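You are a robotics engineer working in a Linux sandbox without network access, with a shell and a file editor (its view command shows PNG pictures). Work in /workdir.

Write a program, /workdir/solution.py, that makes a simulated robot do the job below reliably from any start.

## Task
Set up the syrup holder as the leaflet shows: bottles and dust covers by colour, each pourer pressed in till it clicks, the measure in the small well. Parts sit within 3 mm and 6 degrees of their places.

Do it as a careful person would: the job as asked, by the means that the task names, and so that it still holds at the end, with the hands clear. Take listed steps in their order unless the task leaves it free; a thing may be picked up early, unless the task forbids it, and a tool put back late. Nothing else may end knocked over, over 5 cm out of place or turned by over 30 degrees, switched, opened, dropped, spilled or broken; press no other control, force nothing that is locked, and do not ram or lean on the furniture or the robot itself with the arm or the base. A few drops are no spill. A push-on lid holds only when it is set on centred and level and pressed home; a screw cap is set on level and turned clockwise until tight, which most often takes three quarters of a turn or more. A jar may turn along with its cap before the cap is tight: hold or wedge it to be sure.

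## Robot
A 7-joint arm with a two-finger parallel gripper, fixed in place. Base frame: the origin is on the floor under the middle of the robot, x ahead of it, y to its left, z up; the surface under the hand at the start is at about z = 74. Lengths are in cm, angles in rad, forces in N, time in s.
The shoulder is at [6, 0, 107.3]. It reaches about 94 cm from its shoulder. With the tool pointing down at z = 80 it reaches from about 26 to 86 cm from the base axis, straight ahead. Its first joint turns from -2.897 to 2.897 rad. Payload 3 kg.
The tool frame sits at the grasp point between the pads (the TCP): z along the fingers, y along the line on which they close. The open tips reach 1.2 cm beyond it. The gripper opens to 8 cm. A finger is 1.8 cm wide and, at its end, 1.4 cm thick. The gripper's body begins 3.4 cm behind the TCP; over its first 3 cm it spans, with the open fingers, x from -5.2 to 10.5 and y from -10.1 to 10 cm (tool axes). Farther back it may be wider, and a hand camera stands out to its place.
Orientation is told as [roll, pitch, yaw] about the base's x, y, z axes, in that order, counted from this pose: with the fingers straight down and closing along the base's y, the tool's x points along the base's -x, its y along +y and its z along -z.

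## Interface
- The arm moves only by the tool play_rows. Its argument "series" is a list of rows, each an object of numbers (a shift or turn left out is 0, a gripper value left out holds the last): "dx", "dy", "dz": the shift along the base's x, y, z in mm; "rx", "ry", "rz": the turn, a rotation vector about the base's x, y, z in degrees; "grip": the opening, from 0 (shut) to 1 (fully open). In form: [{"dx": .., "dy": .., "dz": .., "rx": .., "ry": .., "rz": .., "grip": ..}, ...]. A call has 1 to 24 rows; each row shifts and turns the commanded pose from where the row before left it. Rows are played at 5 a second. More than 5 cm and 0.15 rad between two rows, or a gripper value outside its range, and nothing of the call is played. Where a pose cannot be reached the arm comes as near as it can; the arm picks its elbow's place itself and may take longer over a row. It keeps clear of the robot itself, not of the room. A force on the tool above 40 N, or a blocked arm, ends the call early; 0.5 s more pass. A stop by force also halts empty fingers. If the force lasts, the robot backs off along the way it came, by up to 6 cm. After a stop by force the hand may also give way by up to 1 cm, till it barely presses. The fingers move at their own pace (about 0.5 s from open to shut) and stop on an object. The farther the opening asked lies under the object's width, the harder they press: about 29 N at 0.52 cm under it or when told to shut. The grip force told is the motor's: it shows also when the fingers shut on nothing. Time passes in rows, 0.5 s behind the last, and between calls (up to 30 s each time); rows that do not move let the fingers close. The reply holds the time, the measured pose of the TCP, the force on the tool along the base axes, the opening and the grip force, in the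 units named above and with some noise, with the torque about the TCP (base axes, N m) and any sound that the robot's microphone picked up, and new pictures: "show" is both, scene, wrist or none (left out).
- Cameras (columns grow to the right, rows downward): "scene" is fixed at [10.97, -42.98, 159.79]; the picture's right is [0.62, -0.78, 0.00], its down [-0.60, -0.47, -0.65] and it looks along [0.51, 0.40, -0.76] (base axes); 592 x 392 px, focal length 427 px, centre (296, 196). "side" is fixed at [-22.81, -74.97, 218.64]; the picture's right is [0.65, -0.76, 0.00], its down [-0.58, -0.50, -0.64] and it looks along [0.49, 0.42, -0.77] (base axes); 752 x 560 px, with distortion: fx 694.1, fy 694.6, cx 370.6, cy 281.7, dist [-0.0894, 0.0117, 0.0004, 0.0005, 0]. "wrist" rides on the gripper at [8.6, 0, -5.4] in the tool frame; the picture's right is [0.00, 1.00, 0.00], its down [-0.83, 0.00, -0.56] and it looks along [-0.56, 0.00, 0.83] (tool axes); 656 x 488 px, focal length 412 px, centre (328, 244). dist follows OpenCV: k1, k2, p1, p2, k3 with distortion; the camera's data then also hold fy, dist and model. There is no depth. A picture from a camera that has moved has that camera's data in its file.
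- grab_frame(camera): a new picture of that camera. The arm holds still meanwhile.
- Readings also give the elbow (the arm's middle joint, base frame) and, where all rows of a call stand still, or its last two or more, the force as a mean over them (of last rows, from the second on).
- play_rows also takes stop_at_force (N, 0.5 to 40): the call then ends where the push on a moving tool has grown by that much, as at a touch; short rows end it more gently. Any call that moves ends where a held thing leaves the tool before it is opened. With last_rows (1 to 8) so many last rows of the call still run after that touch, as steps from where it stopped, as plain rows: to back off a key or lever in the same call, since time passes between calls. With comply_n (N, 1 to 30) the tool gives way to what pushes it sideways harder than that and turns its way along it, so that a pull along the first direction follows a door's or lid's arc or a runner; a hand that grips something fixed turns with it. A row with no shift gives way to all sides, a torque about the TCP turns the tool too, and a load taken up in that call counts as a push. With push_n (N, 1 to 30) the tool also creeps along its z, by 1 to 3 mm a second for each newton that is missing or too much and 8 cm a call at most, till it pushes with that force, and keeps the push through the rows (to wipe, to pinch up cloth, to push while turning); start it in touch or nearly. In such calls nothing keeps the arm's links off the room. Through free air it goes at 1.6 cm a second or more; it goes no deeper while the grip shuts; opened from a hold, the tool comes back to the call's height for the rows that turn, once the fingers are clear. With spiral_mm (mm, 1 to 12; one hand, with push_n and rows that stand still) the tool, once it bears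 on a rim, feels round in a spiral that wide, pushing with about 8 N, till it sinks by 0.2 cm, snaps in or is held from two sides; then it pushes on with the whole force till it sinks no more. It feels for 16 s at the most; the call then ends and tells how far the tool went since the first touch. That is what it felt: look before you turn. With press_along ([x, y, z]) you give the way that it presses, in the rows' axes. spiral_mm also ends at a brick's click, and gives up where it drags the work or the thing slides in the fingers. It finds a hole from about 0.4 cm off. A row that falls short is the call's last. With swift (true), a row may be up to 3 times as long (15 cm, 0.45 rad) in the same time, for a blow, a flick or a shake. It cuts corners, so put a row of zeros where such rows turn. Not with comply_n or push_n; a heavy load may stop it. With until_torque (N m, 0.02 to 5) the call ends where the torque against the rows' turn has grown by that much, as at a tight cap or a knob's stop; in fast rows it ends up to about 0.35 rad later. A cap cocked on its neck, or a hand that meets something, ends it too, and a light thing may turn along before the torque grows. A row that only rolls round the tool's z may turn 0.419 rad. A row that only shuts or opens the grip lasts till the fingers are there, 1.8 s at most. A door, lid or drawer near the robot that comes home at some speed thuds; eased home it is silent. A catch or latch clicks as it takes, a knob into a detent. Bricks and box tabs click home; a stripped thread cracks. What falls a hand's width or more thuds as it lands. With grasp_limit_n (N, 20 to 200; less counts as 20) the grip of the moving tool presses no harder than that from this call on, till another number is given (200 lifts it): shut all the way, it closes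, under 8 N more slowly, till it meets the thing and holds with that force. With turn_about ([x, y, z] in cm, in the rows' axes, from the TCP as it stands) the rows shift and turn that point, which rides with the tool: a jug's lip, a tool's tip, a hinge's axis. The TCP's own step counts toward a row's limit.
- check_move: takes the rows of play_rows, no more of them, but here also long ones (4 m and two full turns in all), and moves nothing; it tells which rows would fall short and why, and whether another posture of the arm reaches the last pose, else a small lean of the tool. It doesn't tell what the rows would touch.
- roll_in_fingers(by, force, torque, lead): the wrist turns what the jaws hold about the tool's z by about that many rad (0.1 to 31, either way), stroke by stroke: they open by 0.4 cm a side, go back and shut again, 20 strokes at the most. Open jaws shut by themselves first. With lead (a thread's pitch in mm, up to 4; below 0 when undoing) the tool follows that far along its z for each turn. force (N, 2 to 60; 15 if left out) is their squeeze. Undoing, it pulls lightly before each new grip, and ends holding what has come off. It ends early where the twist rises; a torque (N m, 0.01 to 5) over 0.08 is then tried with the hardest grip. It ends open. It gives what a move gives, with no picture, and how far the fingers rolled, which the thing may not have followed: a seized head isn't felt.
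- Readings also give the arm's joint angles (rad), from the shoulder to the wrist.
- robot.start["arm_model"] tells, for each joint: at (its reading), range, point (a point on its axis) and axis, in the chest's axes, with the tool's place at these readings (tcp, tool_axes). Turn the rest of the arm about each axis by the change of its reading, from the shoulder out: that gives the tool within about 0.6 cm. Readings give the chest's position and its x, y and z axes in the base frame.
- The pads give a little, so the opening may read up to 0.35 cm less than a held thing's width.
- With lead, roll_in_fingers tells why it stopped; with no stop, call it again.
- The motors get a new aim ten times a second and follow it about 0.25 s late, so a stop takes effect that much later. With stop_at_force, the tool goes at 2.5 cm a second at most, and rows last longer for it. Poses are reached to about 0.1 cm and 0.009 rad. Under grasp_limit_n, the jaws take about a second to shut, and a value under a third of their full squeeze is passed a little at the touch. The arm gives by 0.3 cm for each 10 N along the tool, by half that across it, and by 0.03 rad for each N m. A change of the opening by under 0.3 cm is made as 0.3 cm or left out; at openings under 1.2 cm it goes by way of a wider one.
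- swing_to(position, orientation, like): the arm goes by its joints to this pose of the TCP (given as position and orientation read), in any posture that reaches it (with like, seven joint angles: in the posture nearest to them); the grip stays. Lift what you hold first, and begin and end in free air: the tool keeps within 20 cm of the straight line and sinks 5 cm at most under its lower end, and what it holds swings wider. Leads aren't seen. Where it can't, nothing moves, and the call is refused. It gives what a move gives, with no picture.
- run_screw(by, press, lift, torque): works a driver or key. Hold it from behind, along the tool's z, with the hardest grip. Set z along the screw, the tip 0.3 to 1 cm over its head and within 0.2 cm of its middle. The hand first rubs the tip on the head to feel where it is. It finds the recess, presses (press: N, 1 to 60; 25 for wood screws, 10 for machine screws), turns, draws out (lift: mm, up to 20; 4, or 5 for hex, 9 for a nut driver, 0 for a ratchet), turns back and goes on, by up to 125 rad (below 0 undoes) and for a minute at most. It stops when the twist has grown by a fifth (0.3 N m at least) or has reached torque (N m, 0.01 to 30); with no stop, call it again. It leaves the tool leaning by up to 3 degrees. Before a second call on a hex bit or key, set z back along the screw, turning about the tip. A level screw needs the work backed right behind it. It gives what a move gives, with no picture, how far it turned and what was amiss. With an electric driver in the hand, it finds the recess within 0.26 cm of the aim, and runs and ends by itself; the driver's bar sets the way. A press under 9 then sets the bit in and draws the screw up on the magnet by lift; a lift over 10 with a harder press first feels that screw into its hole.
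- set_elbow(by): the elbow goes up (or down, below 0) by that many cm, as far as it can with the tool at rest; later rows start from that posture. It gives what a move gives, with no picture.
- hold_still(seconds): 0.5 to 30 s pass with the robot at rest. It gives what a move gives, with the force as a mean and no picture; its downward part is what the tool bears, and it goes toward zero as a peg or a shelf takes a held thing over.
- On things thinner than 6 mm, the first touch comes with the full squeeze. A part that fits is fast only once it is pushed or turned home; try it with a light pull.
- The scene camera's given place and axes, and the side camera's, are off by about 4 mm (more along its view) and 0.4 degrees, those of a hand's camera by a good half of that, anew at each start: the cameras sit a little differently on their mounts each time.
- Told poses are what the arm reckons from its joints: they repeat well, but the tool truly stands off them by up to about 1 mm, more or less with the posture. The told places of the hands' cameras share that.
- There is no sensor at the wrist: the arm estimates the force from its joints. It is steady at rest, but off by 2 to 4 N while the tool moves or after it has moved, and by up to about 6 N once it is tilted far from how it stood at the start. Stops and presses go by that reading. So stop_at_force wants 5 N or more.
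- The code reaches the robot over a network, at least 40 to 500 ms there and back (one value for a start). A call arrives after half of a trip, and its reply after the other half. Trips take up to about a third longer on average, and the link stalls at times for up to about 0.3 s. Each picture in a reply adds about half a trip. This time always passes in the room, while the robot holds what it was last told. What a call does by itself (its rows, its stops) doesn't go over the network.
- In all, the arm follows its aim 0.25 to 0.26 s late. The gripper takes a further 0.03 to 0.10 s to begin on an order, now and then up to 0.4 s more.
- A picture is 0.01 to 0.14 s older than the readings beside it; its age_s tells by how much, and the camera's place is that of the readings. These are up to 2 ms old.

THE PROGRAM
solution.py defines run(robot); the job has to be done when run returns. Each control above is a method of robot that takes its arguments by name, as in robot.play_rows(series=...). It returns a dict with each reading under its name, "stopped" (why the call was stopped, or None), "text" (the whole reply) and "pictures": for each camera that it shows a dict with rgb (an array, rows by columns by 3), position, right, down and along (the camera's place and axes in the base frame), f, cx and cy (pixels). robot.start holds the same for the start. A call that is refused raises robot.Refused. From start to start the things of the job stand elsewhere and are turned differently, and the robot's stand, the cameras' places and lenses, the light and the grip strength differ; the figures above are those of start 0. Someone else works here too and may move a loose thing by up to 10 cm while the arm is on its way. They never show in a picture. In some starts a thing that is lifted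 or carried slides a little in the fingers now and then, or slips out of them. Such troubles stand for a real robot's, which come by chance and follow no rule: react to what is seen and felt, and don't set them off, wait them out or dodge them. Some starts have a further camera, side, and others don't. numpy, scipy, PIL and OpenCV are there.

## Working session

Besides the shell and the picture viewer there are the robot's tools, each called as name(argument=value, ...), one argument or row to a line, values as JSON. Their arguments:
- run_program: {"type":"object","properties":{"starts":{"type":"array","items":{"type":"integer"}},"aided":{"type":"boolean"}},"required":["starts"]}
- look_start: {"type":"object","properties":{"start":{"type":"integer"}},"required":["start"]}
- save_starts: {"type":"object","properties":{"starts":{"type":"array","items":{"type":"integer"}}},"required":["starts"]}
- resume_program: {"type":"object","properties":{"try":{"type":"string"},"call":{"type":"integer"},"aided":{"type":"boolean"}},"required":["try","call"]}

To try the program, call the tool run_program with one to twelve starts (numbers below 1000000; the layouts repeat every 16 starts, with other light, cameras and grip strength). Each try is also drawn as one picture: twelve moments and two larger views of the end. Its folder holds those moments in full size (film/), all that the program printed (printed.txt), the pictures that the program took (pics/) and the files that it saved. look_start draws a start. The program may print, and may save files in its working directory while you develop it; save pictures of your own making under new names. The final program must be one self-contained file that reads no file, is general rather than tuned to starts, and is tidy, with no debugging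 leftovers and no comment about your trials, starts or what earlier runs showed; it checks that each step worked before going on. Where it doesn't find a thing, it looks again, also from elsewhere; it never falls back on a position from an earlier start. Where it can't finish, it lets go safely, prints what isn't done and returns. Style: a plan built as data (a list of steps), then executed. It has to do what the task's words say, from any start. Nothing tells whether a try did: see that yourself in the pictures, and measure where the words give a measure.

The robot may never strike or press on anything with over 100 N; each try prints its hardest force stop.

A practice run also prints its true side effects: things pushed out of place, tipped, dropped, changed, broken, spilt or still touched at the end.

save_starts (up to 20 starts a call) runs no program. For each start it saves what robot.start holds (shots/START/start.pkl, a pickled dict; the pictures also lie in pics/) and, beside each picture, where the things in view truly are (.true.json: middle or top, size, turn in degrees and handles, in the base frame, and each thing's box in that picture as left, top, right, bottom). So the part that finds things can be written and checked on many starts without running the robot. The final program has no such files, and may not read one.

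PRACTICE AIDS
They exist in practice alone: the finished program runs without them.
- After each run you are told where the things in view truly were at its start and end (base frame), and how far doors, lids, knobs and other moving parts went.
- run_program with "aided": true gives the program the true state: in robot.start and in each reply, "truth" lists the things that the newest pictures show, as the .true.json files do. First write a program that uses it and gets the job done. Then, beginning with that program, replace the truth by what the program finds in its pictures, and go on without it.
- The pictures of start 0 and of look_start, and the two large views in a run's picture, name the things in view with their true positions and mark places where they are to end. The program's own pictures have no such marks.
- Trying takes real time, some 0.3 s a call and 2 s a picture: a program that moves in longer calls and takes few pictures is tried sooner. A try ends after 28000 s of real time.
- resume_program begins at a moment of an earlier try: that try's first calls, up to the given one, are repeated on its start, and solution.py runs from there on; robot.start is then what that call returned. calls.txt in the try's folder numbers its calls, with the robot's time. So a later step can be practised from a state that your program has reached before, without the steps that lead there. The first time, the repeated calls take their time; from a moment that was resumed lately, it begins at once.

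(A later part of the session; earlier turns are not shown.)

```bash
cd /workdir/dev; cat p1_shapes.py p2_vision.py
```

```text
"""Sets up the syrup holder: bottles, pourers, dust covers and the measure.

Lengths are in cm, forces in N, angles in degrees unless a name says rad.
All that is seen is seen with the hand's camera, by fitting the outlines of
known shapes to the edges in its pictures.
"""
from collections import Counter
from copy import copy
from dataclasses import dataclass, field, replace
from itertools import permutations, product

import cv2
import numpy as np
from scipy.spatial.transform import Rotation

COLOURS = ("red", "yellow", "green", "purple")
X, Y, UP = np.eye(3)
FINGERS_DOWN = np.diag([-1.0, 1.0, -1.0])


# ---------------------------------------------------------------- geometry

def unit(v):
    v = np.asarray(v, float)
    return v / np.maximum(np.linalg.norm(v, axis=-1, keepdims=True), 1e-9)


def turn(axis, degrees):
    return Rotation.from_rotvec(np.radians(degrees) * unit(axis)).as_matrix()


def rotvec(matrix):
    return Rotation.from_matrix(matrix).as_rotvec()


def heading(degrees):
    a = np.radians(degrees)
    return np.stack([np.cos(a), np.sin(a), np.zeros_like(a)], -1)


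def bearing(v):
    return float(np.degrees(np.arctan2(v[1], v[0])))


def angle(a, b):
    return float(np.degrees(np.arccos(np.clip(unit(a) @ unit(b), -1, 1))))


def wrap(degrees):
    return (degrees + 180) % 360 - 180


def gap(a, b):
    """Level distance between two points."""
    return float(np.hypot(*(np.asarray(a)[:2] - np.asarray(b)[:2])))


def align(a, b):
    """The least rotation that takes direction a to direction b."""
    return turn(np.cross(a, b), angle(a, b))


def ramp(x, low, high):
    return np.clip((x - low) / (high - low), 0, 1)


@dataclass(frozen=True, eq=False)
class Pose:
    p: np.ndarray
    R: np.ndarray = field(default_factory=lambda: np.eye(3))

    @property
    def axis(self):
        return self.R[:, 2]

    def at(self, local):
        return np.asarray(local, float) @ self.R.T + self.p

    def local(self, points):
        return (np.asarray(points, float) - self.p) @ self.R

    def inverse(self):
        return Pose(-self.p @ self.R, self.R.T)

    def __matmul__(self, other):
        return Pose(self.at(other.p), self.R @ other.R)

    def shifted(self, by):
        return Pose(self.p + by, self.R)

    def turned(self, rotation, about):
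        return Pose(about + rotation @ (self.p - about), rotation @ self.R)

    def towards(self, other, share):
        spin = Rotation.from_rotvec(share * rotvec(other.R @ self.R.T))
        return Pose(self.p + share * (other.p - self.p), spin.as_matrix() @ self.R)


def tool_axes(yaw, lean=0.0):
    """Fingers down, the camera facing the bearing yaw, the tips leant that way."""
    return turn(UP, yaw) @ turn(Y, -lean) @ FINGERS_DOWN


# ------------------------------------------------------------------ shapes

def ring_points(centre, radius, count):
    spokes = heading(np.arange(count) * 360.0 / count)
    return np.asarray(centre) + radius * spokes, np.cross(UP, spokes)


def line_points(a, b, spacing):
    a, b = np.asarray(a, float), np.asarray(b, float)
    count = max(3, int(np.linalg.norm(b - a) / spacing))
    share = (np.arange(count)[:, None] + 0.5) / count
    return a + share * (b - a), np.tile(unit(b - a), (count, 1))


def cone_sides(eye, a, b, radius_a, radius_b, spacing):
    """The two lines that bound the cone from a to b as seen from the eye."""
    a, b = np.asarray(a, float), np.asarray(b, float)
    axis = unit(b - a)
    height = (eye - a) @ axis
    out = eye - a - height * axis
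    reach = radius_a + (radius_b - radius_a) * height / np.linalg.norm(b - a)
    cos = reach / max(np.linalg.norm(out), 1e-6)
    if abs(cos) > 0.98:
        return []
    across = np.sqrt(1 - cos ** 2) * np.cross(axis, unit(out))
    return [line_points(a + radius_a * e, b + radius_b * e, spacing)
            for e in (cos * unit(out) + across, cos * unit(out) - across)]


@dataclass(frozen=True, eq=False)
class Round:
    """A part that is round about its z axis, with its foot at the origin.

    profile: (height, radius) of the outside, from foot to top.
    sides:   (height, radius, height, radius, tint) of walls whose outline shows.
    rings:   (height, radius, tint) of circles that show.
    marks:   (height, radius, degrees from the side facing the camera, tint,
             weight) of spots that have that tint or, weighing below 0, lack it.
    rests:   (height of the foot, slope of the axis) as it lies on its side.
    waist:   the height about which it looks most alike end for end.
    A tint names a colour map of a View; "own" stands for the part's colour.
    """
    name: str
    profile: tuple
    sides: tuple
    rings: tuple
    marks: tuple
    rests: tuple
    waist: float
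    spacing: float
    bend: tuple = ()

    @property
    def height(self):
        return self.profile[-1][0]

    def radius(self, height):
        return np.interp(height, *zip(*self.profile), left=0, right=0)

    @property
    def span(self):
        return max(self.height, 2 * self.bend[1][2] - self.height) if self.bend else self.height + 2

    def skin(self):
        """Points all over the outside."""
        heights = np.union1d([h for h, _ in self.profile], np.arange(0, self.height, 2.0))
        return np.vstack([ring_points(h * UP, self.radius(h), 10)[0] for h in heights] + list(self.bend[:2]))

    def lying(self, pose, spot):
        """The pose nearest to this one in which the part lies at rest, with its middle over the spot."""
        foot, slope = min(self.rests, key=lambda rest: abs(90 - rest[1] - angle(pose.axis, UP)))
        axis = turn(UP, bearing(pose.axis)) @ turn(Y, -slope) @ X
        return Pose(spot + foot * UP - self.height / 2 * axis * (1, 1, 0), align(pose.axis, axis) @ pose.R)

    def hides(self, points, eye):
        """Which of the points (in the part's axes) lie behind the part."""
        steps = 0.12 * 1.16 ** np.arange(36)
        along = points[:, None] + steps[:, None] * unit(eye - points)[:, None]
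        inside = np.hypot(along[..., 0], along[..., 1]) < self.radius(along[..., 2]) - 0.04
        return inside.any(1)

    def outline(self, eye):
        pieces = []
        for h0, r0, h1, r1, tint in self.sides:
            lines = cone_sides(eye, h0 * UP, h1 * UP, r0, r1, self.spacing)
            pieces += [(*line, tint) for line in lines]
        for h, r, tint in self.rings:
            pieces.append((*ring_points(h * UP, r, int(6.3 * r / self.spacing)), tint))
        if self.bend:
            pieces += [(*line, "any") for line in cone_sides(eye, *self.bend, self.spacing)]
        return pieces

    def distance(self, points):
        """Distance of the points (in the part's axes) from the part."""
        spot = np.stack([points[..., 2], np.hypot(points[..., 0], points[..., 1])], -1)
        corners = np.array([(0, 0), *self.profile, (self.height, 0)], float)
        start, run = corners[:-1], np.diff(corners, axis=0)
        offset = spot[..., None, :] - start
        share = np.clip((offset * run).sum(-1) / (run * run).sum(-1), 0, 1)
        away = np.linalg.norm(offset - share[..., None] * run, axis=-1).min(-1)
        away = np.where(spot[..., 1] < self.radius(spot[..., 0]), -away, away)
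        if self.bend:
            knee, tip, radius, _ = (np.array(v) for v in self.bend)
            share = np.clip((points - knee) @ (tip - knee) / np.sum((tip - knee) ** 2), 0, 0.92)
            nearest = knee + share[..., None] * (tip - knee)
            away = np.minimum(away, np.linalg.norm(points - nearest, axis=-1) - 0.8 * radius)
        return away


@dataclass(frozen=True, eq=False)
class Bar:
    """A bar along x with round holes (x, radius); the origin is under its middle."""
    name: str
    size: tuple
    holes: tuple = ()

    @property
    def height(self):
        return self.size[2]

    @property
    def span(self):
        return float(np.linalg.norm(self.size))

    def skin(self):
        """Points all over the top."""
        return np.array(list(product(np.linspace(-0.5, 0.5, 9), (-0.5, 0.5), (1,)))) * self.size

    def hides(self, points, eye):
        steps = 0.15 * 1.2 ** np.arange(24)
        along = points[:, None] + steps[:, None] * unit(eye - points)[:, None]
        inside = self.distance(along) < -0.05
        for x, radius in self.holes:
            inside &= np.hypot(along[..., 0] - x, along[..., 1]) > radius
        return inside.any(1)

    def outline(self, eye):
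        x, y, z = self.size[0] / 2, self.size[1] / 2, self.size[2]
        corners = [(x, y, z), (-x, y, z), (-x, -y, z), (x, -y, z)]
        pieces = [(*line_points(a, b, 1.0), "any")
                  for a, b in zip(corners, corners[1:] + corners[:1])]
        return pieces + [(*ring_points((at, 0, z), r, int(14 * r)), "any") for at, r in self.holes]

    def distance(self, points):
        half = np.array(self.size) / 2
        beyond = np.abs(points - half[2] * UP) - half
        return np.linalg.norm(np.maximum(beyond, 0), axis=-1) + np.minimum(beyond.max(-1), 0)


@dataclass(frozen=True)
class Fingertips:
    """The crisp edges of the fingertips, in the tool's axes."""
    opening: float

    def hides(self, points, eye):
        return np.zeros(len(points), bool)

    def outline(self, eye):
        lines = np.array([((0.88, 0.955, -0.6), (0.88, 0.955, 0.6)), ((0.88, 1.46, -0.6), (0.88, 1.46, 0.6)),
                          ((0.88, 0.2, 0.92), (0.88, 0.8, 0.92))]) + self.opening / 2 * Y
        return [(*line_points(*line * (1, side, 1), 0.1), "any") for line in lines for side in (1, -1)]


def both(height, radius, degrees, tint, weight):
    return (height, radius, degrees, tint, weight), (height, radius, -degrees, tint, weight)


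BOTTLE = Round(
    "bottle", ((0, 2.6), (10.4, 2.6), (13.2, 1.27), (16, 1.27)),
    sides=((0.5, 2.6, 4.4, 2.6, "any"), (4.5, 2.62, 9.0, 2.62, "any"), (9.1, 2.6, 10.3, 2.6, "any"),
           (10.8, 2.42, 13.0, 1.37, "any"), (13.4, 1.27, 16, 1.27, "any")),
    rings=((4.5, 2.62, "any"), (5.0, 2.62, "any"), (8.5, 2.62, "any"), (9.0, 2.62, "any"), (16, 1.27, "any")),
    marks=((11.3, 0, 0, "own", 3), (4.75, 2.6, 0, "own", 1), (8.75, 2.6, 0, "own", 1),
           *both(4.75, 2.6, 45, "own", 0.5), *both(8.75, 2.6, 45, "own", 0.5),
           *both(6.7, 3.6, 90, "own", -1), *both(11.3, 3.4, 90, "own", -1), (1.5, 2.6, 0, "own", -1)),
    rests=((2.6, 0),), waist=6.75, spacing=0.45)
COVER = Round(
    "dust cover", ((0, 1.8), (1.9, 1.79), (7.4, 1.53), (7.9, 1.1)),
    sides=((0.2, 1.79, 1.9, 1.79, "any"), (1.9, 1.79, 7.3, 1.53, "any")),
    rings=((0, 1.79, "any"), (7.6, 1.45, "any")),
    marks=((4, 0, 0, "own", 1), (1, 0, 0, "own", 1), (7, 0, 0, "own", 1),
           *both(2, 1.1, 90, "own", 1), *both(6.5, 0.9, 90, "own", 1),
           *both(2, 2.5, 90, "own", -1), *both(6.5, 2.2, 90, "own", -1)),
    rests=((1.8, -2.3),), waist=3.9, spacing=0.35)
MEASURE = Round(
    "measure", ((0, 1.8), (6.2, 1.8)),
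    sides=((0.2, 1.8, 6.0, 1.8, "any"),),
    rings=((0, 1.8, "any"), (6.2, 1.66, "any")),
    marks=((3.1, 0, 0, "own", 1), (1, 0, 0, "own", 1), (6.2, 0, 0, "hollow", 2),
           *both(2, 1.1, 90, "own", 1), *both(5.5, 1.0, 90, "own", 1),
           *both(2, 2.5, 90, "own", -1), *both(5.5, 2.5, 90, "own", -1)),
    rests=((1.8, 0),), waist=3.1, spacing=0.35)
POURER = Round(
    "pourer", ((0, 0.67), (0.3, 0.82), (2.09, 0.82), (2.1, 1.4), (3.1, 1.39), (3.11, 0.46), (5.4, 0.36)),
    sides=((0.3, 0.84, 2.0, 0.84, "black"), (2.15, 1.39, 3.05, 1.39, "any"), (3.4, 0.45, 5.3, 0.37, "any")),
    rings=((0, 0.67, "black"), (2.1, 1.4, "any"), (3.1, 1.365, "any")),
    marks=((0.9, 0, 0, "black", 2), *both(0.9, 0.45, 90, "black", 1), *both(0.9, 1.6, 90, "black", -1),
           (2.6, 1.4, 0, "steel", 1), (4.2, 0, 0, "steel", 1), (5.4, 0, 0, "steel", 1),
           (-1.2, 0, 0, "black", -1), (4.2, 0, 0, "black", -1)),
    rests=((1.45, -1), (0.7, 18.4)), waist=2.6, spacing=0.18,
    bend=((0, 0, 5.4), (0.73, 0, 7.55), 0.35, 0.21))
STRAIGHT_PART = replace(POURER, bend=())
RIBS = [(0, 0.67), *((0.3 + 0.2015 * k, (0.875, 0.785)[k % 2]) for k in range(9)), (2.1, 0.875)]
POURER_CLOSE_UP = replace(STRAIGHT_PART, spacing=0.14,
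                          sides=(*((*a, *b, "any") for a, b in zip(RIBS, RIBS[1:])), *POURER.sides[1:]),
                          rings=tuple((h, r, "any") for h, r, _ in POURER.rings))
HOLDER = Bar("holder", (33, 7.6, 4.0), ((-12.5, 2.67), (-5.5, 2.67), (1.5, 2.67), (8.5, 2.67), (13.7, 1.87)))
LEAFLET = Bar("leaflet", (42, 29.7, 0.4))
BLOCK = Bar("pourer block", (20, 4.4, 2.6), tuple((x, 0.97) for x in (-7.5, -2.5, 2.5, 7.5)))
WELL_FLOOR = 0.8
COLLAR = 2.6
POURER_SEAT, COVER_SEAT = 13.9, 15.0  # of their feet, over the bottle's


@dataclass(eq=False)
class Thing:
    shape: object
    pose: Pose
    colour: str = ""
    match: float = 0.0

    @property
    def name(self):
        return f"{self.colour} {self.shape.name}".strip()

    @property
    def middle(self):
        return self.pose.at(self.shape.height / 2 * UP)

    @property
    def tilt(self):
        return angle(self.pose.axis, UP)

    def placed(self, pose):
        return replace(self, pose=pose)

    def distance(self, points):
        return self.shape.distance(self.pose.local(points))


# ---------------------------------------------------------------- pictures

TABLE_RGB = np.array([175, 125, 72]) / 255
FINGER_HULL = np.array([(x, y, z) for x in (-1.05, 1.05) for y, z in (
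    (-0.05, 1.25), (1.5, 1.25), (-0.05, -0.8), (2.7, -2.6), (0.3, -3.4), (2.7, -3.4))])


def table_colour(pictures):
    """The colour of the table top, which fills most of these pictures."""
    rgb = np.concatenate([p["rgb"][:350:4, ::4].reshape(-1, 3) for p in pictures]) / 255
    wood = (rgb[:, 0] > 1.12 * rgb[:, 1]) & (rgb[:, 1] > 1.15 * rgb[:, 2]) & (rgb[:, 0] > 0.3)
    return np.median(rgb[wood] if wood.any() else rgb, 0)


def sample(image, pixels):
    """The image's values at these pixel places, interpolated."""
    flat = pixels.reshape(-1, 2).astype(np.float32) - 0.5
    count = len(flat)
    flat = np.pad(flat, ((0, 1024 - count % 1024), (0, 0))).reshape(-1, 1024, 2)
    values = cv2.remap(image, flat, None, cv2.INTER_LINEAR, borderMode=cv2.BORDER_REPLICATE)
    return values.reshape(-1, *image.shape[2:])[:count].reshape(pixels.shape[:-1] + image.shape[2:])


class View:
    """A picture of the hand's camera; mount corrects the camera's told pose."""

    def __init__(self, picture, tool, opening, mount, wood):
        axes = np.array([picture[k] for k in ("right", "down", "along")], float).T
        self.told = Pose(np.array(picture["position"], float), Rotation.from_matrix(axes).as_matrix())
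        self.camera = self.told @ mount
        self.tool, self.opening = tool, opening
        self.focal = float(picture["f"])
        self.centre = np.array([picture["cx"], picture["cy"]], float)
        self.rgb = (picture["rgb"] / 255 * TABLE_RGB / wood).astype(np.float32)
        logs = np.log(cv2.GaussianBlur(self.rgb, (0, 0), 0.8) + 0.08)
< truncated lines 379-517 >
....from_rotvec(axes @ step[3:]).as_matrix()
        thing = thing.placed(thing.pose.turned(spin, centre).shifted(axes @ step[:3]))
    return replace(thing, match=match(thing, views, others))


def calibrate(holder, views):
    """The camera's true pose in its told one, and the holder, from views all round it and of the fingertips."""
    mount, drift = Pose(np.zeros(3)), np.zeros(12)
    spread = np.array([3, 3, 0.4, 1e-5, 1e-5, 0.2] + [0.3] * 3 + [0.006] * 3)
    for turn_number, reach in enumerate((10, 8, 6, 4, 3, 2, 6, 4, 3, 2, 2)):
        rows, offsets, clear = [], [], []
        for view in views:
            eye, unmasked = view.camera, copy(view)
            unmasked.clear = np.ones_like(view.clear)
            tips = Thing(Fingertips(view.opening), view.tool)
            for seen_in, thing, loose in ((view, holder, 1), (unmasked, tips, 0))[:1 + (turn_number > 5)]:
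                points, moves, offset, weight = edges(seen_in, thing, reach)
                rows.append(np.hstack([loose * moves, loose * np.cross(points - holder.middle, moves),
                                       -moves @ eye.R, -np.cross(points - eye.p, moves) @ eye.R]))
                offsets.append(offset)
                clear.append(weight)
        step = solve(*map(np.concatenate, (rows, offsets, clear)), reach, spread, drift)
        drift += step
        spin = Rotation.from_rotvec(step[3:6]).as_matrix()
        holder = holder.placed(holder.pose.turned(spin, holder.middle).shifted(step[:3]))
        mount = mount @ Pose(step[6:9], Rotation.from_rotvec(step[9:]).as_matrix())
        for view in views:
            view.camera = view.told @ mount
    return mount, replace(holder, match=match(holder, views))


# ----------------------------------------------------------------- finding

ON_TABLE = (3, 3, 0, 0, 0, 20)


def level_grid(centre, half, spacing):
    steps = np.arange(-half, half + 1e-6, spacing)
    x, y = np.meshgrid(steps, steps, indexing="ij")
    return np.stack([x, y, np.zeros_like(x)], -1) + centre


def mean_tint(views, name, points):
    """The mean of a tint at the points, over the views that show them."""
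    total, count = np.zeros(points.shape[:-1]), np.zeros(points.shape[:-1])
    for view in views:
        pixels, _ = view.project(points)
        seen = view.shows(pixels)
        total += seen * sample(view.tint(name), pixels)
        count += seen
    return total / np.maximum(count, 1)


def find_holder(views, table):
    """The holder, from the row of round rims that its wells make."""
    best, spacing = None, 0.25
    for view in views:
        sight = view.camera.axis
        grid = level_grid(view.camera.p + sight * (table + HOLDER.height - view.camera.p[2]) / sight[2], 45, spacing)
        pixels, _ = view.project(grid)
        flat = cv2.GaussianBlur(sample(view.shades, pixels), (0, 0), 0.8)
        slopes, seen = np.gradient(flat, axis=(0, 1)), view.shows(pixels)
        rims = np.zeros(seen.shape, np.float32)
        for spoke in heading(np.arange(24) * 15.0):
            slope = np.linalg.norm(spoke[0] * slopes[0] + spoke[1] * slopes[1], axis=-1)
            cross = np.linalg.norm(spoke[1] * slopes[0] - spoke[0] * slopes[1], axis=-1)
            shift = np.round(-HOLDER.holes[0][1] * spoke[:2] / spacing).astype(int)
            rims += np.roll(seen * ramp(slope - cross, 0.02, 0.12), shift, (0, 1)) / 24
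        rims = cv2.dilate(rims, np.ones((3, 3)))
        for yaw in range(0, 180, 2):
            shifts = [np.round(-(x + 2) * heading(yaw)[:2] / spacing).astype(int) for x, _ in HOLDER.holes[:4]]
            row = sum(np.roll(rims, shift, (0, 1)) for shift in shifts)
            if best is None or row.max() > best[0]:
                best = row.max(), grid[np.unravel_index(row.argmax(), row.shape)], yaw, view
    _, middle, yaw, view = best
    guesses = [Pose(middle - HOLDER.height * UP + x * heading(y), turn(UP, y))
               for y in (yaw, yaw + 180) for x in (2, -5, 9)]
    return max((fit(Thing(HOLDER, pose), [view], ON_TABLE, slack=0.8) for pose in guesses), key=lambda t: t.match)


def find_block(views, centre, others=()):
    """The pourer block, from its pale top, within 30 cm of a point on the table."""
    spacing = 0.5
    grid = level_grid(centre + BLOCK.height * UP, 40, spacing)
    pale = mean_tint(views, "pale", grid).astype(np.float32)
    pale[np.linalg.norm(grid - centre, axis=-1) > 40] = 0
    guesses = []
    for yaw in range(0, 180, 5):
        away = BLOCK.distance(level_grid(UP, 13, spacing) @ turn(UP, yaw))
        top, rim = away <= 0, (away > 0.4) & (away < 2)
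        score = cv2.filter2D(pale, -1, np.float32(top / top.sum() - rim / rim.sum()))
        score[np.linalg.norm(grid - centre, axis=-1) > 30] = 0
        spot = grid[np.unravel_index(score.argmax(), score.shape)]
        guesses.append((score.max(), Pose(spot - BLOCK.height * UP, turn(UP, yaw))))
    guesses.sort(key=lambda guess: -guess[0])
    return max((fit(Thing(BLOCK, pose), views, ON_TABLE, others, 0.8) for _, pose in guesses[:3]),
               key=lambda t: t.match)


def find_leaflet(views, holder):
    """The leaflet, from its white face, which leans back behind the holder."""
    def standing(x, y, yaw):
        foot = holder.pose @ Pose(np.array([x, y, 0.0]), turn(UP, yaw) @ turn(X, 63))
        return foot @ Pose(LEAFLET.size[1] / 2 * Y - LEAFLET.height * UP)

    spots = level_grid(LEAFLET.height * UP, 24, 2.0).reshape(-1, 3)
    away = LEAFLET.distance(spots)
    face, rim = spots[away <= 0], spots[(away > 0.5) & (away < 3.5) & (spots[:, 1] > -LEAFLET.size[1] / 2)]
    poses = [standing(*place) for place in product(range(-21, 22, 3), range(8, 29, 2), range(-20, 21, 10))]
    inside, outside = (mean_tint(views, "paper", np.array([pose.at(part) for pose in poses])).mean(1)
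                       for part in (face, rim))
    return fit(Thing(LEAFLET, poses[np.argmax(inside - outside)]), views, ON_TABLE, slack=3)


def well_colours(holder, views):
    """The x of the well for each colour, read off the wells' floors."""
    wells = [x for x, _ in HOLDER.holes[:4]]
    shares = np.zeros((4, 4))
    for (w, x), view in product(enumerate(wells), views):
        floor = ring_points((x, 0, WELL_FLOOR), 1.3, 8)[0]
        pixels, _ = view.project(holder.pose.at(floor))
        seen = view.shows(pixels) & ~HOLDER.hides(floor, holder.pose.local(view.camera.p))
        shares[w] += [(seen * sample(view.tint(colour), pixels)).sum() for colour in COLOURS]
    order = max(permutations(range(4)), key=lambda order: np.sqrt(shares[order, range(4)]).sum())
    return {colour: wells[w] for colour, w in zip(COLOURS, order)}


def bare_spots(ground, views):
    """Those of the points round which the views show the table top."""
    round_about = ground[:, None] + ring_points(np.zeros(3), 7, 12)[0]
    return ground[mean_tint(views, "wood", round_about).min(1) > 0.3]


def mark_score(shape, colour, feet, axes, views):
    """How well the marks of parts with these feet and axes agree with the views."""
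    total, count = np.zeros(len(feet)), np.zeros(len(feet))
    for view in views:
        sight = view.camera.p - feet
        front = unit(sight - (sight * axes).sum(1, keepdims=True) * axes)
        beside = np.cross(axes, front)
        score, seen_weight = np.zeros(len(feet)), np.zeros(len(feet))
        for height, radius, degrees, tint, weight in shape.marks:
            spoke = radius * heading(degrees)
            pixels, _ = view.project(feet + height * axes + spoke[0] * front + spoke[1] * beside)
            seen = view.shows(pixels)
            score += seen * weight * sample(view.tint(colour if tint == "own" else tint), pixels)
            seen_weight += seen * max(weight, 0)
        total += score
        count += seen_weight
    return total / np.maximum(count, sum(max(mark[4], 0) for mark in shape.marks))


def guess_poses(shape, colour, views, ground, lying, limit):
    """The likeliest poses of a part that stands or lies over these points of the table."""
    anchor, _, _, tint, _ = shape.marks[0]
    stances = [(0.0, UP[None])]
    if lying:
        round_about = heading(np.arange(0, 360, 12.0))
        stances = [(foot, np.cos(np.radians(slope)) * round_about + np.sin(np.radians(slope)) * UP)
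                   for foot, slope in shape.rests]
    feet, axes = [], []
    for foot, directions in stances:
        spots = ground + (foot + anchor * directions[0, 2]) * UP
        tinted = mean_tint(views, colour if tint == "own" else tint, spots)
        chosen = np.argsort(-tinted)[:600 if lying else 3000]
        spots = spots[chosen[tinted[chosen] > 0.2]]
        feet.append((spots[:, None] - anchor * directions).reshape(-1, 3))
        axes.append(np.tile(directions, (len(spots), 1)))
    feet, axes = np.concatenate(feet), np.concatenate(axes)
    score = mark_score(shape, colour, feet, axes, views)
    poses = []
    while len(poses) < limit and len(score) and score.max() > 0.2:
        best = score.argmax()
        poses.append(Pose(feet[best], align(UP, axes[best])))
        score[(np.linalg.norm(feet - feet[best], axis=1) < 2) & (axes @ axes[best] > 0.75)] = 0
    return poses


def with_bend(pourer, views, others=()):
    """The pourer, turned about its own axis to where its bent spout is seen."""
    rolled = [pourer.placed(pourer.pose @ Pose(np.zeros(3), turn(UP, roll))) for roll in range(0, 360, 20)]
    spout = replace(POURER, sides=(), rings=())
    return max(rolled, key=lambda t: match(replace(t, shape=spout), views, others))


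def refine(thing, views, others=(), slack=0.6):
    """A thing that rests near where it is thought to be, fitted to the views; one view can't tell its slope."""
    slope = 1 if len(views) > 1 else 0.2
    if thing.tilt < 1:
        spread = (2, 2, 0, 0, 0, 0) if isinstance(thing.shape, Round) else ON_TABLE
        thing = fit(thing, views, spread, others, slack)
    elif thing.shape is POURER:
        collar = thing.pose.at(COLLAR * UP)
        thing = fit(replace(thing, shape=STRAIGHT_PART), views, (2, 2, 0.05, 6 * slope, 6 * slope, 20), others, slack,
                    pivot=collar)
    else:
        thing = fit(thing, views, (2, 2, 0.1, 3 * slope, 3 * slope, 20), others, slack)
    if thing.shape.name == POURER.name:
        thing = replace(thing, shape=POURER)
    if thing.shape is POURER and len(views) > 1:
        thing = with_bend(thing, views, others)
        free = (0.1, 0.1, 0.1, 1.5, 1.5, 15) if thing.tilt >= 1 else (0.1, 0.1, 0, 0, 0, 15)
        thing = fit(thing, views, free, others, 0.15, thing.pose.R, thing.pose.at(COLLAR * UP))
    return thing


def fit_held(part, view, others):
    """The part as it sits in the fingers; a slide or swivel is believed only if it shows clearly."""
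    tool = view.tool
    plain = replace(part, shape=POURER_CLOSE_UP) if part.shape is POURER else part
    lengthwise = abs(part.pose.axis @ tool.axis) > 0.9
    spread = (0.02 if lengthwise else 0.2, 0.04, 0.3, 1, 4 if part.shape in (POURER, BOTTLE) else 0.7, 0.5)
    slides = [-by * part.pose.axis for by in (0, -0.6, 0.5, 1, 1.5, 2.1)]
    if not lengthwise:
        slides += [0.7 * tool.R @ (np.cos(way), 0, np.sin(way)) for way in np.radians(range(0, 360, 60))]
    poses = [part.pose.shifted(slide) for slide in slides]
    poses += [part.pose.turned(turn(tool.R[:, 1], swivel), tool.p) for swivel in (10, -10, 22, -22, 36, -36)]
    stayed, *moved = (fit(plain.placed(pose), [view], spread, others, 0.4, tool.R, tool.p) for pose in poses)
    best = max(moved, key=lambda thing: thing.match)
    return replace(best if best.match > max(stayed.match + 0.08, 0.35) else stayed, shape=part.shape)


def with_marks(part, views):
    """The part, with a match that is high only if its marks show, too."""
    marks = mark_score(part.shape, part.colour, part.pose.p[None], part.pose.axis[None], views)[0]
    return replace(part, match=part.match * float(ramp(marks, 0.05, 0.4)))


def right_way_round(part, views, others):
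    """The lying part or its reverse: the measure's mouth is its dark end, the rest tell by their outlines."""
    reverse = part.placed(part.pose.turned(turn(UP, 180), part.pose.at(part.shape.waist * UP)))
    if part.shape is not MEASURE:
        return max(part, refine(reverse, views, others), key=lambda thing: thing.match)
    evidence = 0
    for view, (height, outward) in product(views, ((MEASURE.height, 1), (0, -1))):
        end = part.pose.at(ring_points(height * UP, 1.1, 8)[0])
        facing = outward * part.pose.axis @ unit(view.camera.p - end.mean(0))
        if facing > 0.15 and view.shows(view.project(end)[0]).all():
            evidence += outward * facing * (mean_tint([view], "dark", end).mean() - 0.3)
    return part if evidence >= 0 else reverse


def appraise(guess, views, others, propped=False):
    """A rough guess at a part, fitted and weighed; with propped, it may also lean on something."""
    if not views:
        return replace(guess, match=0)
    part = max((refine(guess, views, others, slack) for slack in (0.6, 1.5)), key=lambda thing: thing.match)
    if propped and len(views) > 1:
        plain = replace(part, shape=STRAIGHT_PART) if part.shape is POURER else part
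        for slope in (0, 20, -20):
            spin = turn(np.cross(part.pose.axis, UP), slope)
            leant = fit(plain.placed(part.pose.turned(spin, part.middle)), views, (2, 2, 2, 15, 15, 15), others, 1.2)
            leant = refine(leant, views, others)
            guess = max(guess, leant, key=lambda thing: thing.match) if slope else leant
        part = guess if guess.match > part.match + 0.08 else part
    if part.tilt > 45 and part.shape is not POURER:
        part = right_way_round(part, views, others)
    return with_marks(part, views)


def find_parts(shape, colour, views, ground, lying, others=(), limit=4):
    """Parts of one kind over these points of the table, the best matches first."""
    found = []
    for pose in guess_poses(shape, colour, views, ground, lying, limit):
        guess = Thing(shape, pose, colour)
        near = nearest_views(views, guess.middle)
        if near and all(other.distance(guess.middle) > 0.2 for other in others):
            found.append(appraise(guess, near, others))
    return sorted(found, key=lambda t: -t.match)


def nearest_views(views, point, count=4):
    showing = [view for view in views if view.shows(view.project(point)[0])]
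    return sorted(showing, key=lambda view: np.linalg.norm(view.camera.p - point))[:count]




def in_sight(thing, view, others):
    """Whether the view would show most of the thing, near enough to tell."""
    points, eye = thing.pose.at(thing.shape.skin()), view.camera.p
    seen = view.shows(view.project(points)[0])
    for other in others:
        if other is not thing and seen.any() and is_between(other, eye, thing):
            seen &= ~other.shape.hides(other.pose.local(points), other.pose.local(eye))
    return seen.mean() > 0.55 and np.linalg.norm(thing.middle - eye) < 62
```

```bash
cd /workdir/dev; sed -n 28,180p p2_vision.py; cat p3_arm.py
```

```text
        axes = np.array([picture[k] for k in ("right", "down", "along")], float).T
        self.told = Pose(np.array(picture["position"], float), Rotation.from_matrix(axes).as_matrix())
        self.camera = self.told @ mount
        self.tool, self.opening = tool, opening
        self.focal = float(picture["f"])
        self.centre = np.array([picture["cx"], picture["cy"]], float)
        self.rgb = (picture["rgb"] / 255 * TABLE_RGB / wood).astype(np.float32)
        logs = np.log(cv2.GaussianBlur(self.rgb, (0, 0), 0.8) + 0.08)
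        self.shades = logs @ np.float32([[1 / 3, 2, 0], [1 / 3, -2, 1.5], [1 / 3, 0, -1.5]])
        self.tints = {}
        self.clear = np.zeros(self.rgb.shape[:2], np.uint8)
        self.clear[4:-4, 4:-4] = 1
        for side in (1, -1):
            corners, _ = self.project(tool.at((FINGER_HULL + opening / 2 * Y) * (1, side, 1)))
            hull = cv2.convexHull(corners.astype(np.int32))
            cv2.fillConvexPoly(self.clear, hull, 0)
            cv2.polylines(self.clear, [hull], True, 0, 9)

    def project(self, points):
        local = self.camera.local(points)
        depth = np.maximum(local[..., 2], 0.5)
        return self.centre + self.focal * local[..., :2] / depth[..., None], depth

    def shows(self, pixels):
        return sample(self.clear, pixels) > 0

    def tint(self, name):
        """How much each pixel has the named look, from 0 to 1."""
        if name not in self.tints:
            hsv = cv2.cvtColor(cv2.GaussianBlur(self.rgb, (0, 0), 1.0), cv2.COLOR_RGB2HSV)
            hue, sat, val = (hsv[..., 0] + 130) % 360 - 130, hsv[..., 1], hsv[..., 2]
            lit = ramp(val, 0.1, 0.17)
            looks = {
                "red": lambda: ramp(hue, -14, -8) * ramp(hue, 15, 11) * ramp(sat, 0.18, 0.27)
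                * ramp(val, 0.3, 0.42),
                "yellow": lambda: ramp(hue + 22 * (sat - 0.6).clip(0), 37, 41) * ramp(hue, 62, 55)
                * ramp(sat, 0.25, 0.38) * lit,
                "green": lambda: ramp(hue, 50, 65) * ramp(hue, 175, 155) * ramp(sat, 0.12, 0.22) * lit,
                "purple": lambda: ramp(hue, -110, -95) * ramp(hue, -4, -14) * ramp(sat, 0.1, 0.2) * lit,
                "copper": lambda: ramp(hue, 10, 15) * ramp(hue, 29.5, 26) * ramp(sat, 0.63, 0.73),
                "hollow": lambda: ramp(hue, 20, 14) * ramp(sat, 0.55, 0.7) * ramp(val, 0.52, 0.4),
                "dark": lambda: ramp(val, 0.38, 0.3),
                "black": lambda: ramp(val, 0.4, 0.28) * ramp(sat * val, 0.13, 0.08),
                "steel": lambda: cv2.dilate(ramp(sat, 0.4, 0.26) * ramp(val, 0.33, 0.48), np.ones((3, 3))),
                "pale": lambda: ramp(val, 0.6, 0.74) * ramp(sat, 0.54, 0.49) * ramp(hue, 30, 32.5)
                * ramp(hue, 42, 38) * ramp(sat, 0.2, 0.3),
                "wood": lambda: ramp(hue, 20, 25) * ramp(hue, 42, 37) * ramp(sat, 0.35, 0.45) * ramp(val, 0.3, 0.42),
                "paper": lambda: ramp(sat, 0.3, 0.22) * ramp(val, 0.5, 0.62),
            }
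            self.tints[name] = looks[name]().astype(np.float32)
        return self.tints[name]


def edges(view, thing, reach, others=()):
    """Pairs the points of the thing's outline with edges up to reach pixels off.

    Returns the points, the pixels by which each moves for a cm along the base's
    axes, how far off its edge is, and how clear that edge is.
    """
    eye = thing.pose.local(view.camera.p)
    pieces = thing.shape.outline(eye)
    nothing = np.zeros((0, 3)), np.zeros((0, 3)), np.zeros(0), np.zeros(0)
    if not pieces:
        return nothing
    local = np.concatenate([piece[0] for piece in pieces])
    tangents = np.concatenate([piece[1] for piece in pieces]) @ thing.pose.R.T
    tints = np.concatenate([[piece[2]] * len(piece[0]) for piece in pieces])
    points = thing.pose.at(local)
    pixels, depth = view.project(points)
    keep = view.shows(pixels) & (depth > 2) & ~thing.shape.hides(local, eye)
    for other in others:
        if other is not thing and keep.any() and is_between(other, view.camera.p, thing):
            keep[keep] = ~other.shape.hides(other.pose.local(points[keep]), other.pose.local(view.camera.p))
    points, tangents, tints, pixels = points[keep], tangents[keep], tints[keep], pixels[keep]
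    if not keep.any():
        return nothing
    normals = unit(view.project(points + 0.01 * tangents)[0] - pixels)[:, ::-1] * (1, -1)
    moves = np.stack([((view.project(points + 0.01 * e)[0] - pixels) * normals).sum(1) / 0.01
                      for e in np.eye(3)], 1)

    half = int(np.ceil(reach)) + 3
    across = np.arange(-half, half + 1.0)
    spots = pixels[:, None] + across[:, None] * normals[:, None]
    beside = 1.2 * normals[:, None, ::-1] * (1, -1)
    shades = sum(sample(view.shades, spots + k * beside) for k in (-1, 0, 1)) / 3
    slope = np.linalg.norm(shades[:, 2:] - shades[:, :-2], axis=-1)
    before, here, after = slope[:, :-2], slope[:, 1:-1], slope[:, 2:]
    clear = here ** 2 / (here ** 2 + 0.11 ** 2) * (here >= before) * (here > after)
    for name in set(tints) - {"any"}:
        rows = tints == name
        tint = sample(view.tint(name), spots[rows])
        clear[rows] *= 0.2 + 0.8 * ramp(np.abs(tint[:, 4:] - tint[:, :-4]), 0.1, 0.5)
    offsets = across[2:-2] + 0.5 * (after - before) / np.maximum(2 * here - before - after, 1e-6)
    clear *= view.shows(spots[:, 2:-2])
    merit = clear * (0.3 + here) ** 0.5 * np.exp(-(across[2:-2] / reach) ** 2)
    best = np.arange(len(points)), merit.argmax(1)
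    return points, moves, np.where(merit[best] > 0, offsets[best], 0), clear[best]


def is_between(other, eye, thing):
    """Whether the other thing may hide some of the thing from the eye."""
    sight = thing.middle - eye
    share = np.clip((other.middle - eye) @ sight / (sight @ sight), 0, 1)
    return np.linalg.norm(eye + share * sight - other.middle) < (other.shape.span + share * thing.shape.span) / 2


def solve(rows, offsets, clear, reach, spread, drift):
    """The robust least-squares step for unknowns with that prior spread."""
    step = np.zeros(rows.shape[1])
    for _ in range(3):
        weight = clear / (1 + ((offsets - rows @ step) / (0.45 * reach)) ** 2) ** 2
        weighted = rows.T * weight / (1 + 0.3 * reach ** 2)
        step = np.linalg.solve(weighted @ rows + np.diag(spread ** -2.0),
                               weighted @ offsets - drift / spread ** 2)
    return step


def match(thing, views, others=()):
    """The share of the thing's outline that the views bear out."""
    found = [edges(view, thing, 2, others)[2:] for view in views]
    offsets, clear = (np.concatenate(part) for part in zip(*found))
    return float((clear * np.exp(-(offsets / 1.5) ** 2)).sum() / max(len(clear), 25))


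def fit(thing, views, spread, others=(), slack=0.6, axes=np.eye(3), pivot=None):
    """The thing, moved until its outline lies on the edges in the views.

    spread: how far it may shift along the axes (cm) and turn about them (degrees).
    slack:  how far off its outline may be at first (cm).
    """
    spread = np.maximum(np.array(spread, float) * np.repeat([1, np.pi / 180], 3), 1e-5)
    hinge = thing.pose.local(thing.middle if pivot is None else pivot)
    others = [other for other in others if other is not thing]
    drift = np.zeros(6)
    for shrink in (1, 0.7, 0.5, 0.35, 0.2, 0.1, 0):
        centre = thing.pose.at(hinge)
        rows, offsets, clear, reaches = [], [], [], []
        for view in views:
            reach = max(2.0, shrink * slack * view.focal / np.linalg.norm(view.camera.p - centre))
            points, moves, offset, weight = edges(view, thing, reach, others)
            rows.append(np.hstack([moves @ axes, np.cross(points - centre, moves) @ axes]))
            offsets.append(offset)
            clear.append(weight)
            reaches.append(np.full(len(offset), reach))
        step = solve(*map(np.concatenate, (rows, offsets, clear, reaches)), spread, drift)
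        drift += step
        spin = Rotation.from_rotvec(axes @ step[3:]).as_matrix()
        thing = thing.placed(thing.pose.turned(spin, centre).shifted(axes @ step[:3]))
    return replace(thing, match=match(thing, views, others))


def calibrate(holder, views):
    """The camera's true pose in its told one, and the holder, from views all round it and of the fingertips."""
# --------------------------------------------------------------------- arm

class Setback(Exception):
    """A step did not go as planned."""


class Chain:
    """The arm's kinematics, for many postures at once."""

    def __init__(self, start):
        model = start["arm_model"]
        chest = Pose(np.array(start["chest position"], float), np.array(start["chest axes"], float).T)
        self.at = np.array(model["at"])
        self.low, self.high = np.array(model["range"]).T
        self.points = chest.at(model["point"])
        self.axes = unit(model["axis"]) @ chest.R.T
        self.tool = chest @ Pose(np.array(model["tcp"]), np.array(model["tool_axes"]).T)

    def forward(self, joints):
        """The tool's place and axes, and a point and the axis of each joint."""
        spin, shift = np.tile(np.eye(3), (len(joints), 1, 1)), np.zeros((len(joints), 3))
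        points, axes = np.zeros((2, len(joints), 7, 3))
        for j in range(7):
            points[:, j], axes[:, j] = spin @ self.points[j] + shift, spin @ self.axes[j]
            step = Rotation.from_rotvec((joints[:, j, None] - self.at[j]) * axes[:, j]).as_matrix()
            spin = step @ spin
            shift = (step @ (shift - points[:, j])[..., None])[..., 0] + points[:, j]
        return spin @ self.tool.p + shift, spin @ self.tool.R, points, axes

    def yaw(self, pose):
        """The bearing that the camera faces, wound the way that the wrist can turn."""
        middle = bearing(pose.p - self.points[0]) - np.degrees(self.low[6] + self.high[6]) / 2
        return middle + wrap(bearing(pose.R[:, 1]) - 90 - middle)

    def solve(self, poses):
        """Joint angles for the poses, and how far (rad) each posture is from a limit."""
        places, frames = np.array([pose.p for pose in poses]), np.array([pose.R for pose in poses])
        joints = np.tile([0, 0.3, 0, 1.6, 0, 1.3, 0], (len(poses), 1))
        joints[:, 0] = [np.radians(bearing(pose.p - self.points[0])) for pose in poses]
        joints[:, 6] = joints[:, 0] - np.radians([self.yaw(pose) for pose in poses])
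        ease = np.array([1, 1, 0.3, 1, 1, 1, 1])
        for _ in range(25):
            place, frame, points, axes = self.forward(joints)
            error = np.hstack([(places - place) / 30, rotvec(frames @ frame.transpose(0, 2, 1))])
            effect = np.concatenate([np.cross(axes, place[:, None] - points) / 30, axes], 2) * ease[:, None]
            normal = effect.transpose(0, 2, 1) @ effect + 2e-3 * np.eye(6)
            step = ease * (effect @ np.linalg.solve(normal, error[..., None]))[..., 0]
            step /= np.maximum(np.abs(step).max(1, keepdims=True) / 0.5, 1)
            joints = np.clip(joints + step, self.low, self.high)
        leeway = np.minimum(joints - self.low - [0, 0, 0, 0.3, 0, 0, 0], self.high - joints).min(1)
        return joints, np.where(np.linalg.norm(error, axis=1) < 0.004, leeway, -1)

    def blend(self, start, end, share):
        """A pose on the way between two others, which bends round the shoulder."""
        shoulder, ends = self.points[0], (start, end)
        yaws, sides = [self.yaw(pose) for pose in ends], [bearing(pose.p - shoulder) for pose in ends]
        first, last = (Pose(turn(UP, -side) @ (pose.p - shoulder), turn(UP, -yaw) @ pose.R)
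                       for pose, yaw, side in zip(ends, yaws, sides))
        between = first.towards(last, share)
        yaw, side = (np.interp(share, (0, 1), pair) for pair in (yaws, sides))
        return Pose(shoulder + turn(UP, side) @ between.p, turn(UP, yaw) @ between.R)

    def leg(self, start, end, stride, spin=7.5):
        """Poses from start to end, up to stride cm and spin degrees apart, closer at the ends."""
        halfway = self.blend(start, end, 0.5)
        turned = sum(np.degrees(np.linalg.norm(rotvec(halfway.R @ pose.R.T))) for pose in (start, end))
        length = sum(np.linalg.norm(halfway.p - pose.p) for pose in (start, end))
        count = int(np.ceil(max(length / stride, turned / spin, 0.1))) + 2
        pace = np.minimum(np.minimum(np.arange(count) + 1, count - np.arange(count)) / 3, 1)
        return [self.blend(start, end, share) for share in np.cumsum(pace) / pace.sum()]


class Arm:
    """Moves the robot and keeps its last readings."""

    def __init__(self, robot):
        self.robot = robot
        self.chain = Chain(robot.start)
        self.reading = robot.start
        self.sounds = ""

    @property
    def pose(self):
        spin = Rotation.from_euler("xyz", self.reading["orientation"]).as_matrix()
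        return Pose(np.array(self.reading["position"], float), spin @ FINGERS_DOWN)

    @property
    def opening(self):
        return self.reading["gripper_width"]

    @property
    def is_twisted(self):
        """Whether the upper arm has turned so far that the shoulder's reach suffers."""
        return abs(self.reading["joint angles"][2]) > 1.2

    def play(self, rows, **options):
        """Plays the rows; returns why they were stopped, if they were."""
        for first in range(0, len(rows), 24):
            try:
                self.reading = self.robot.play_rows(series=rows[first:first + 24], **options)
            except self.robot.Refused as refusal:
                raise Setback(f"a move was refused: {refusal}") from refusal
            self.sounds += str(self.reading.get("heard") or "")
            if self.reading["stopped"]:
                return self.reading["stopped"]
        return None

    def follow(self, corners, stride=4.0, **options):
        """Goes from corner to corner; returns why it stopped, if it did."""
        poses = [self.pose]
        for corner in corners:
            poses += self.chain.leg(poses[-1], corner, stride)
        steps = [np.r_[10 * (b.p - a.p), np.degrees(rotvec(b.R @ a.R.T))] for a, b in zip(poses, poses[1:])]
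        return self.play([dict(zip(("dx", "dy", "dz", "rx", "ry", "rz"), step.tolist())) for step in steps],
                         **options)

    def swing(self, pose):
        """Goes by the joints, high over the table, to the pose with the elbow up."""
        angles = Rotation.from_matrix(pose.R @ FINGERS_DOWN).as_euler("xyz")
        try:
            self.reading = self.robot.swing_to(position=pose.p.tolist(), orientation=angles.tolist(),
                                               like=self.chain.solve([pose])[0][0].tolist())
        except self.robot.Refused:
            return self.follow([pose])
        return self.reading["stopped"]

    def travel(self, corners, stride=4.0):
        """Follows a way that should be free, and keeps the elbow up."""
        if stopped := self.follow(corners, stride):
            raise Setback(stopped)
        joints = np.array([self.reading["joint angles"], self.chain.solve([self.pose])[0][0]])
        elbow, upright = self.chain.forward(joints)[2][:, 3, 2]
        if upright - elbow > 2:
            self.reading = self.robot.set_elbow(by=float(upright - elbow))

    def open_to(self, width):
        self.play([{"grip": float(np.clip(width / 8, 0, 1))}])

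    def picture(self):
        return self.robot.grab_frame(camera="wrist")["pictures"]["wrist"]
```

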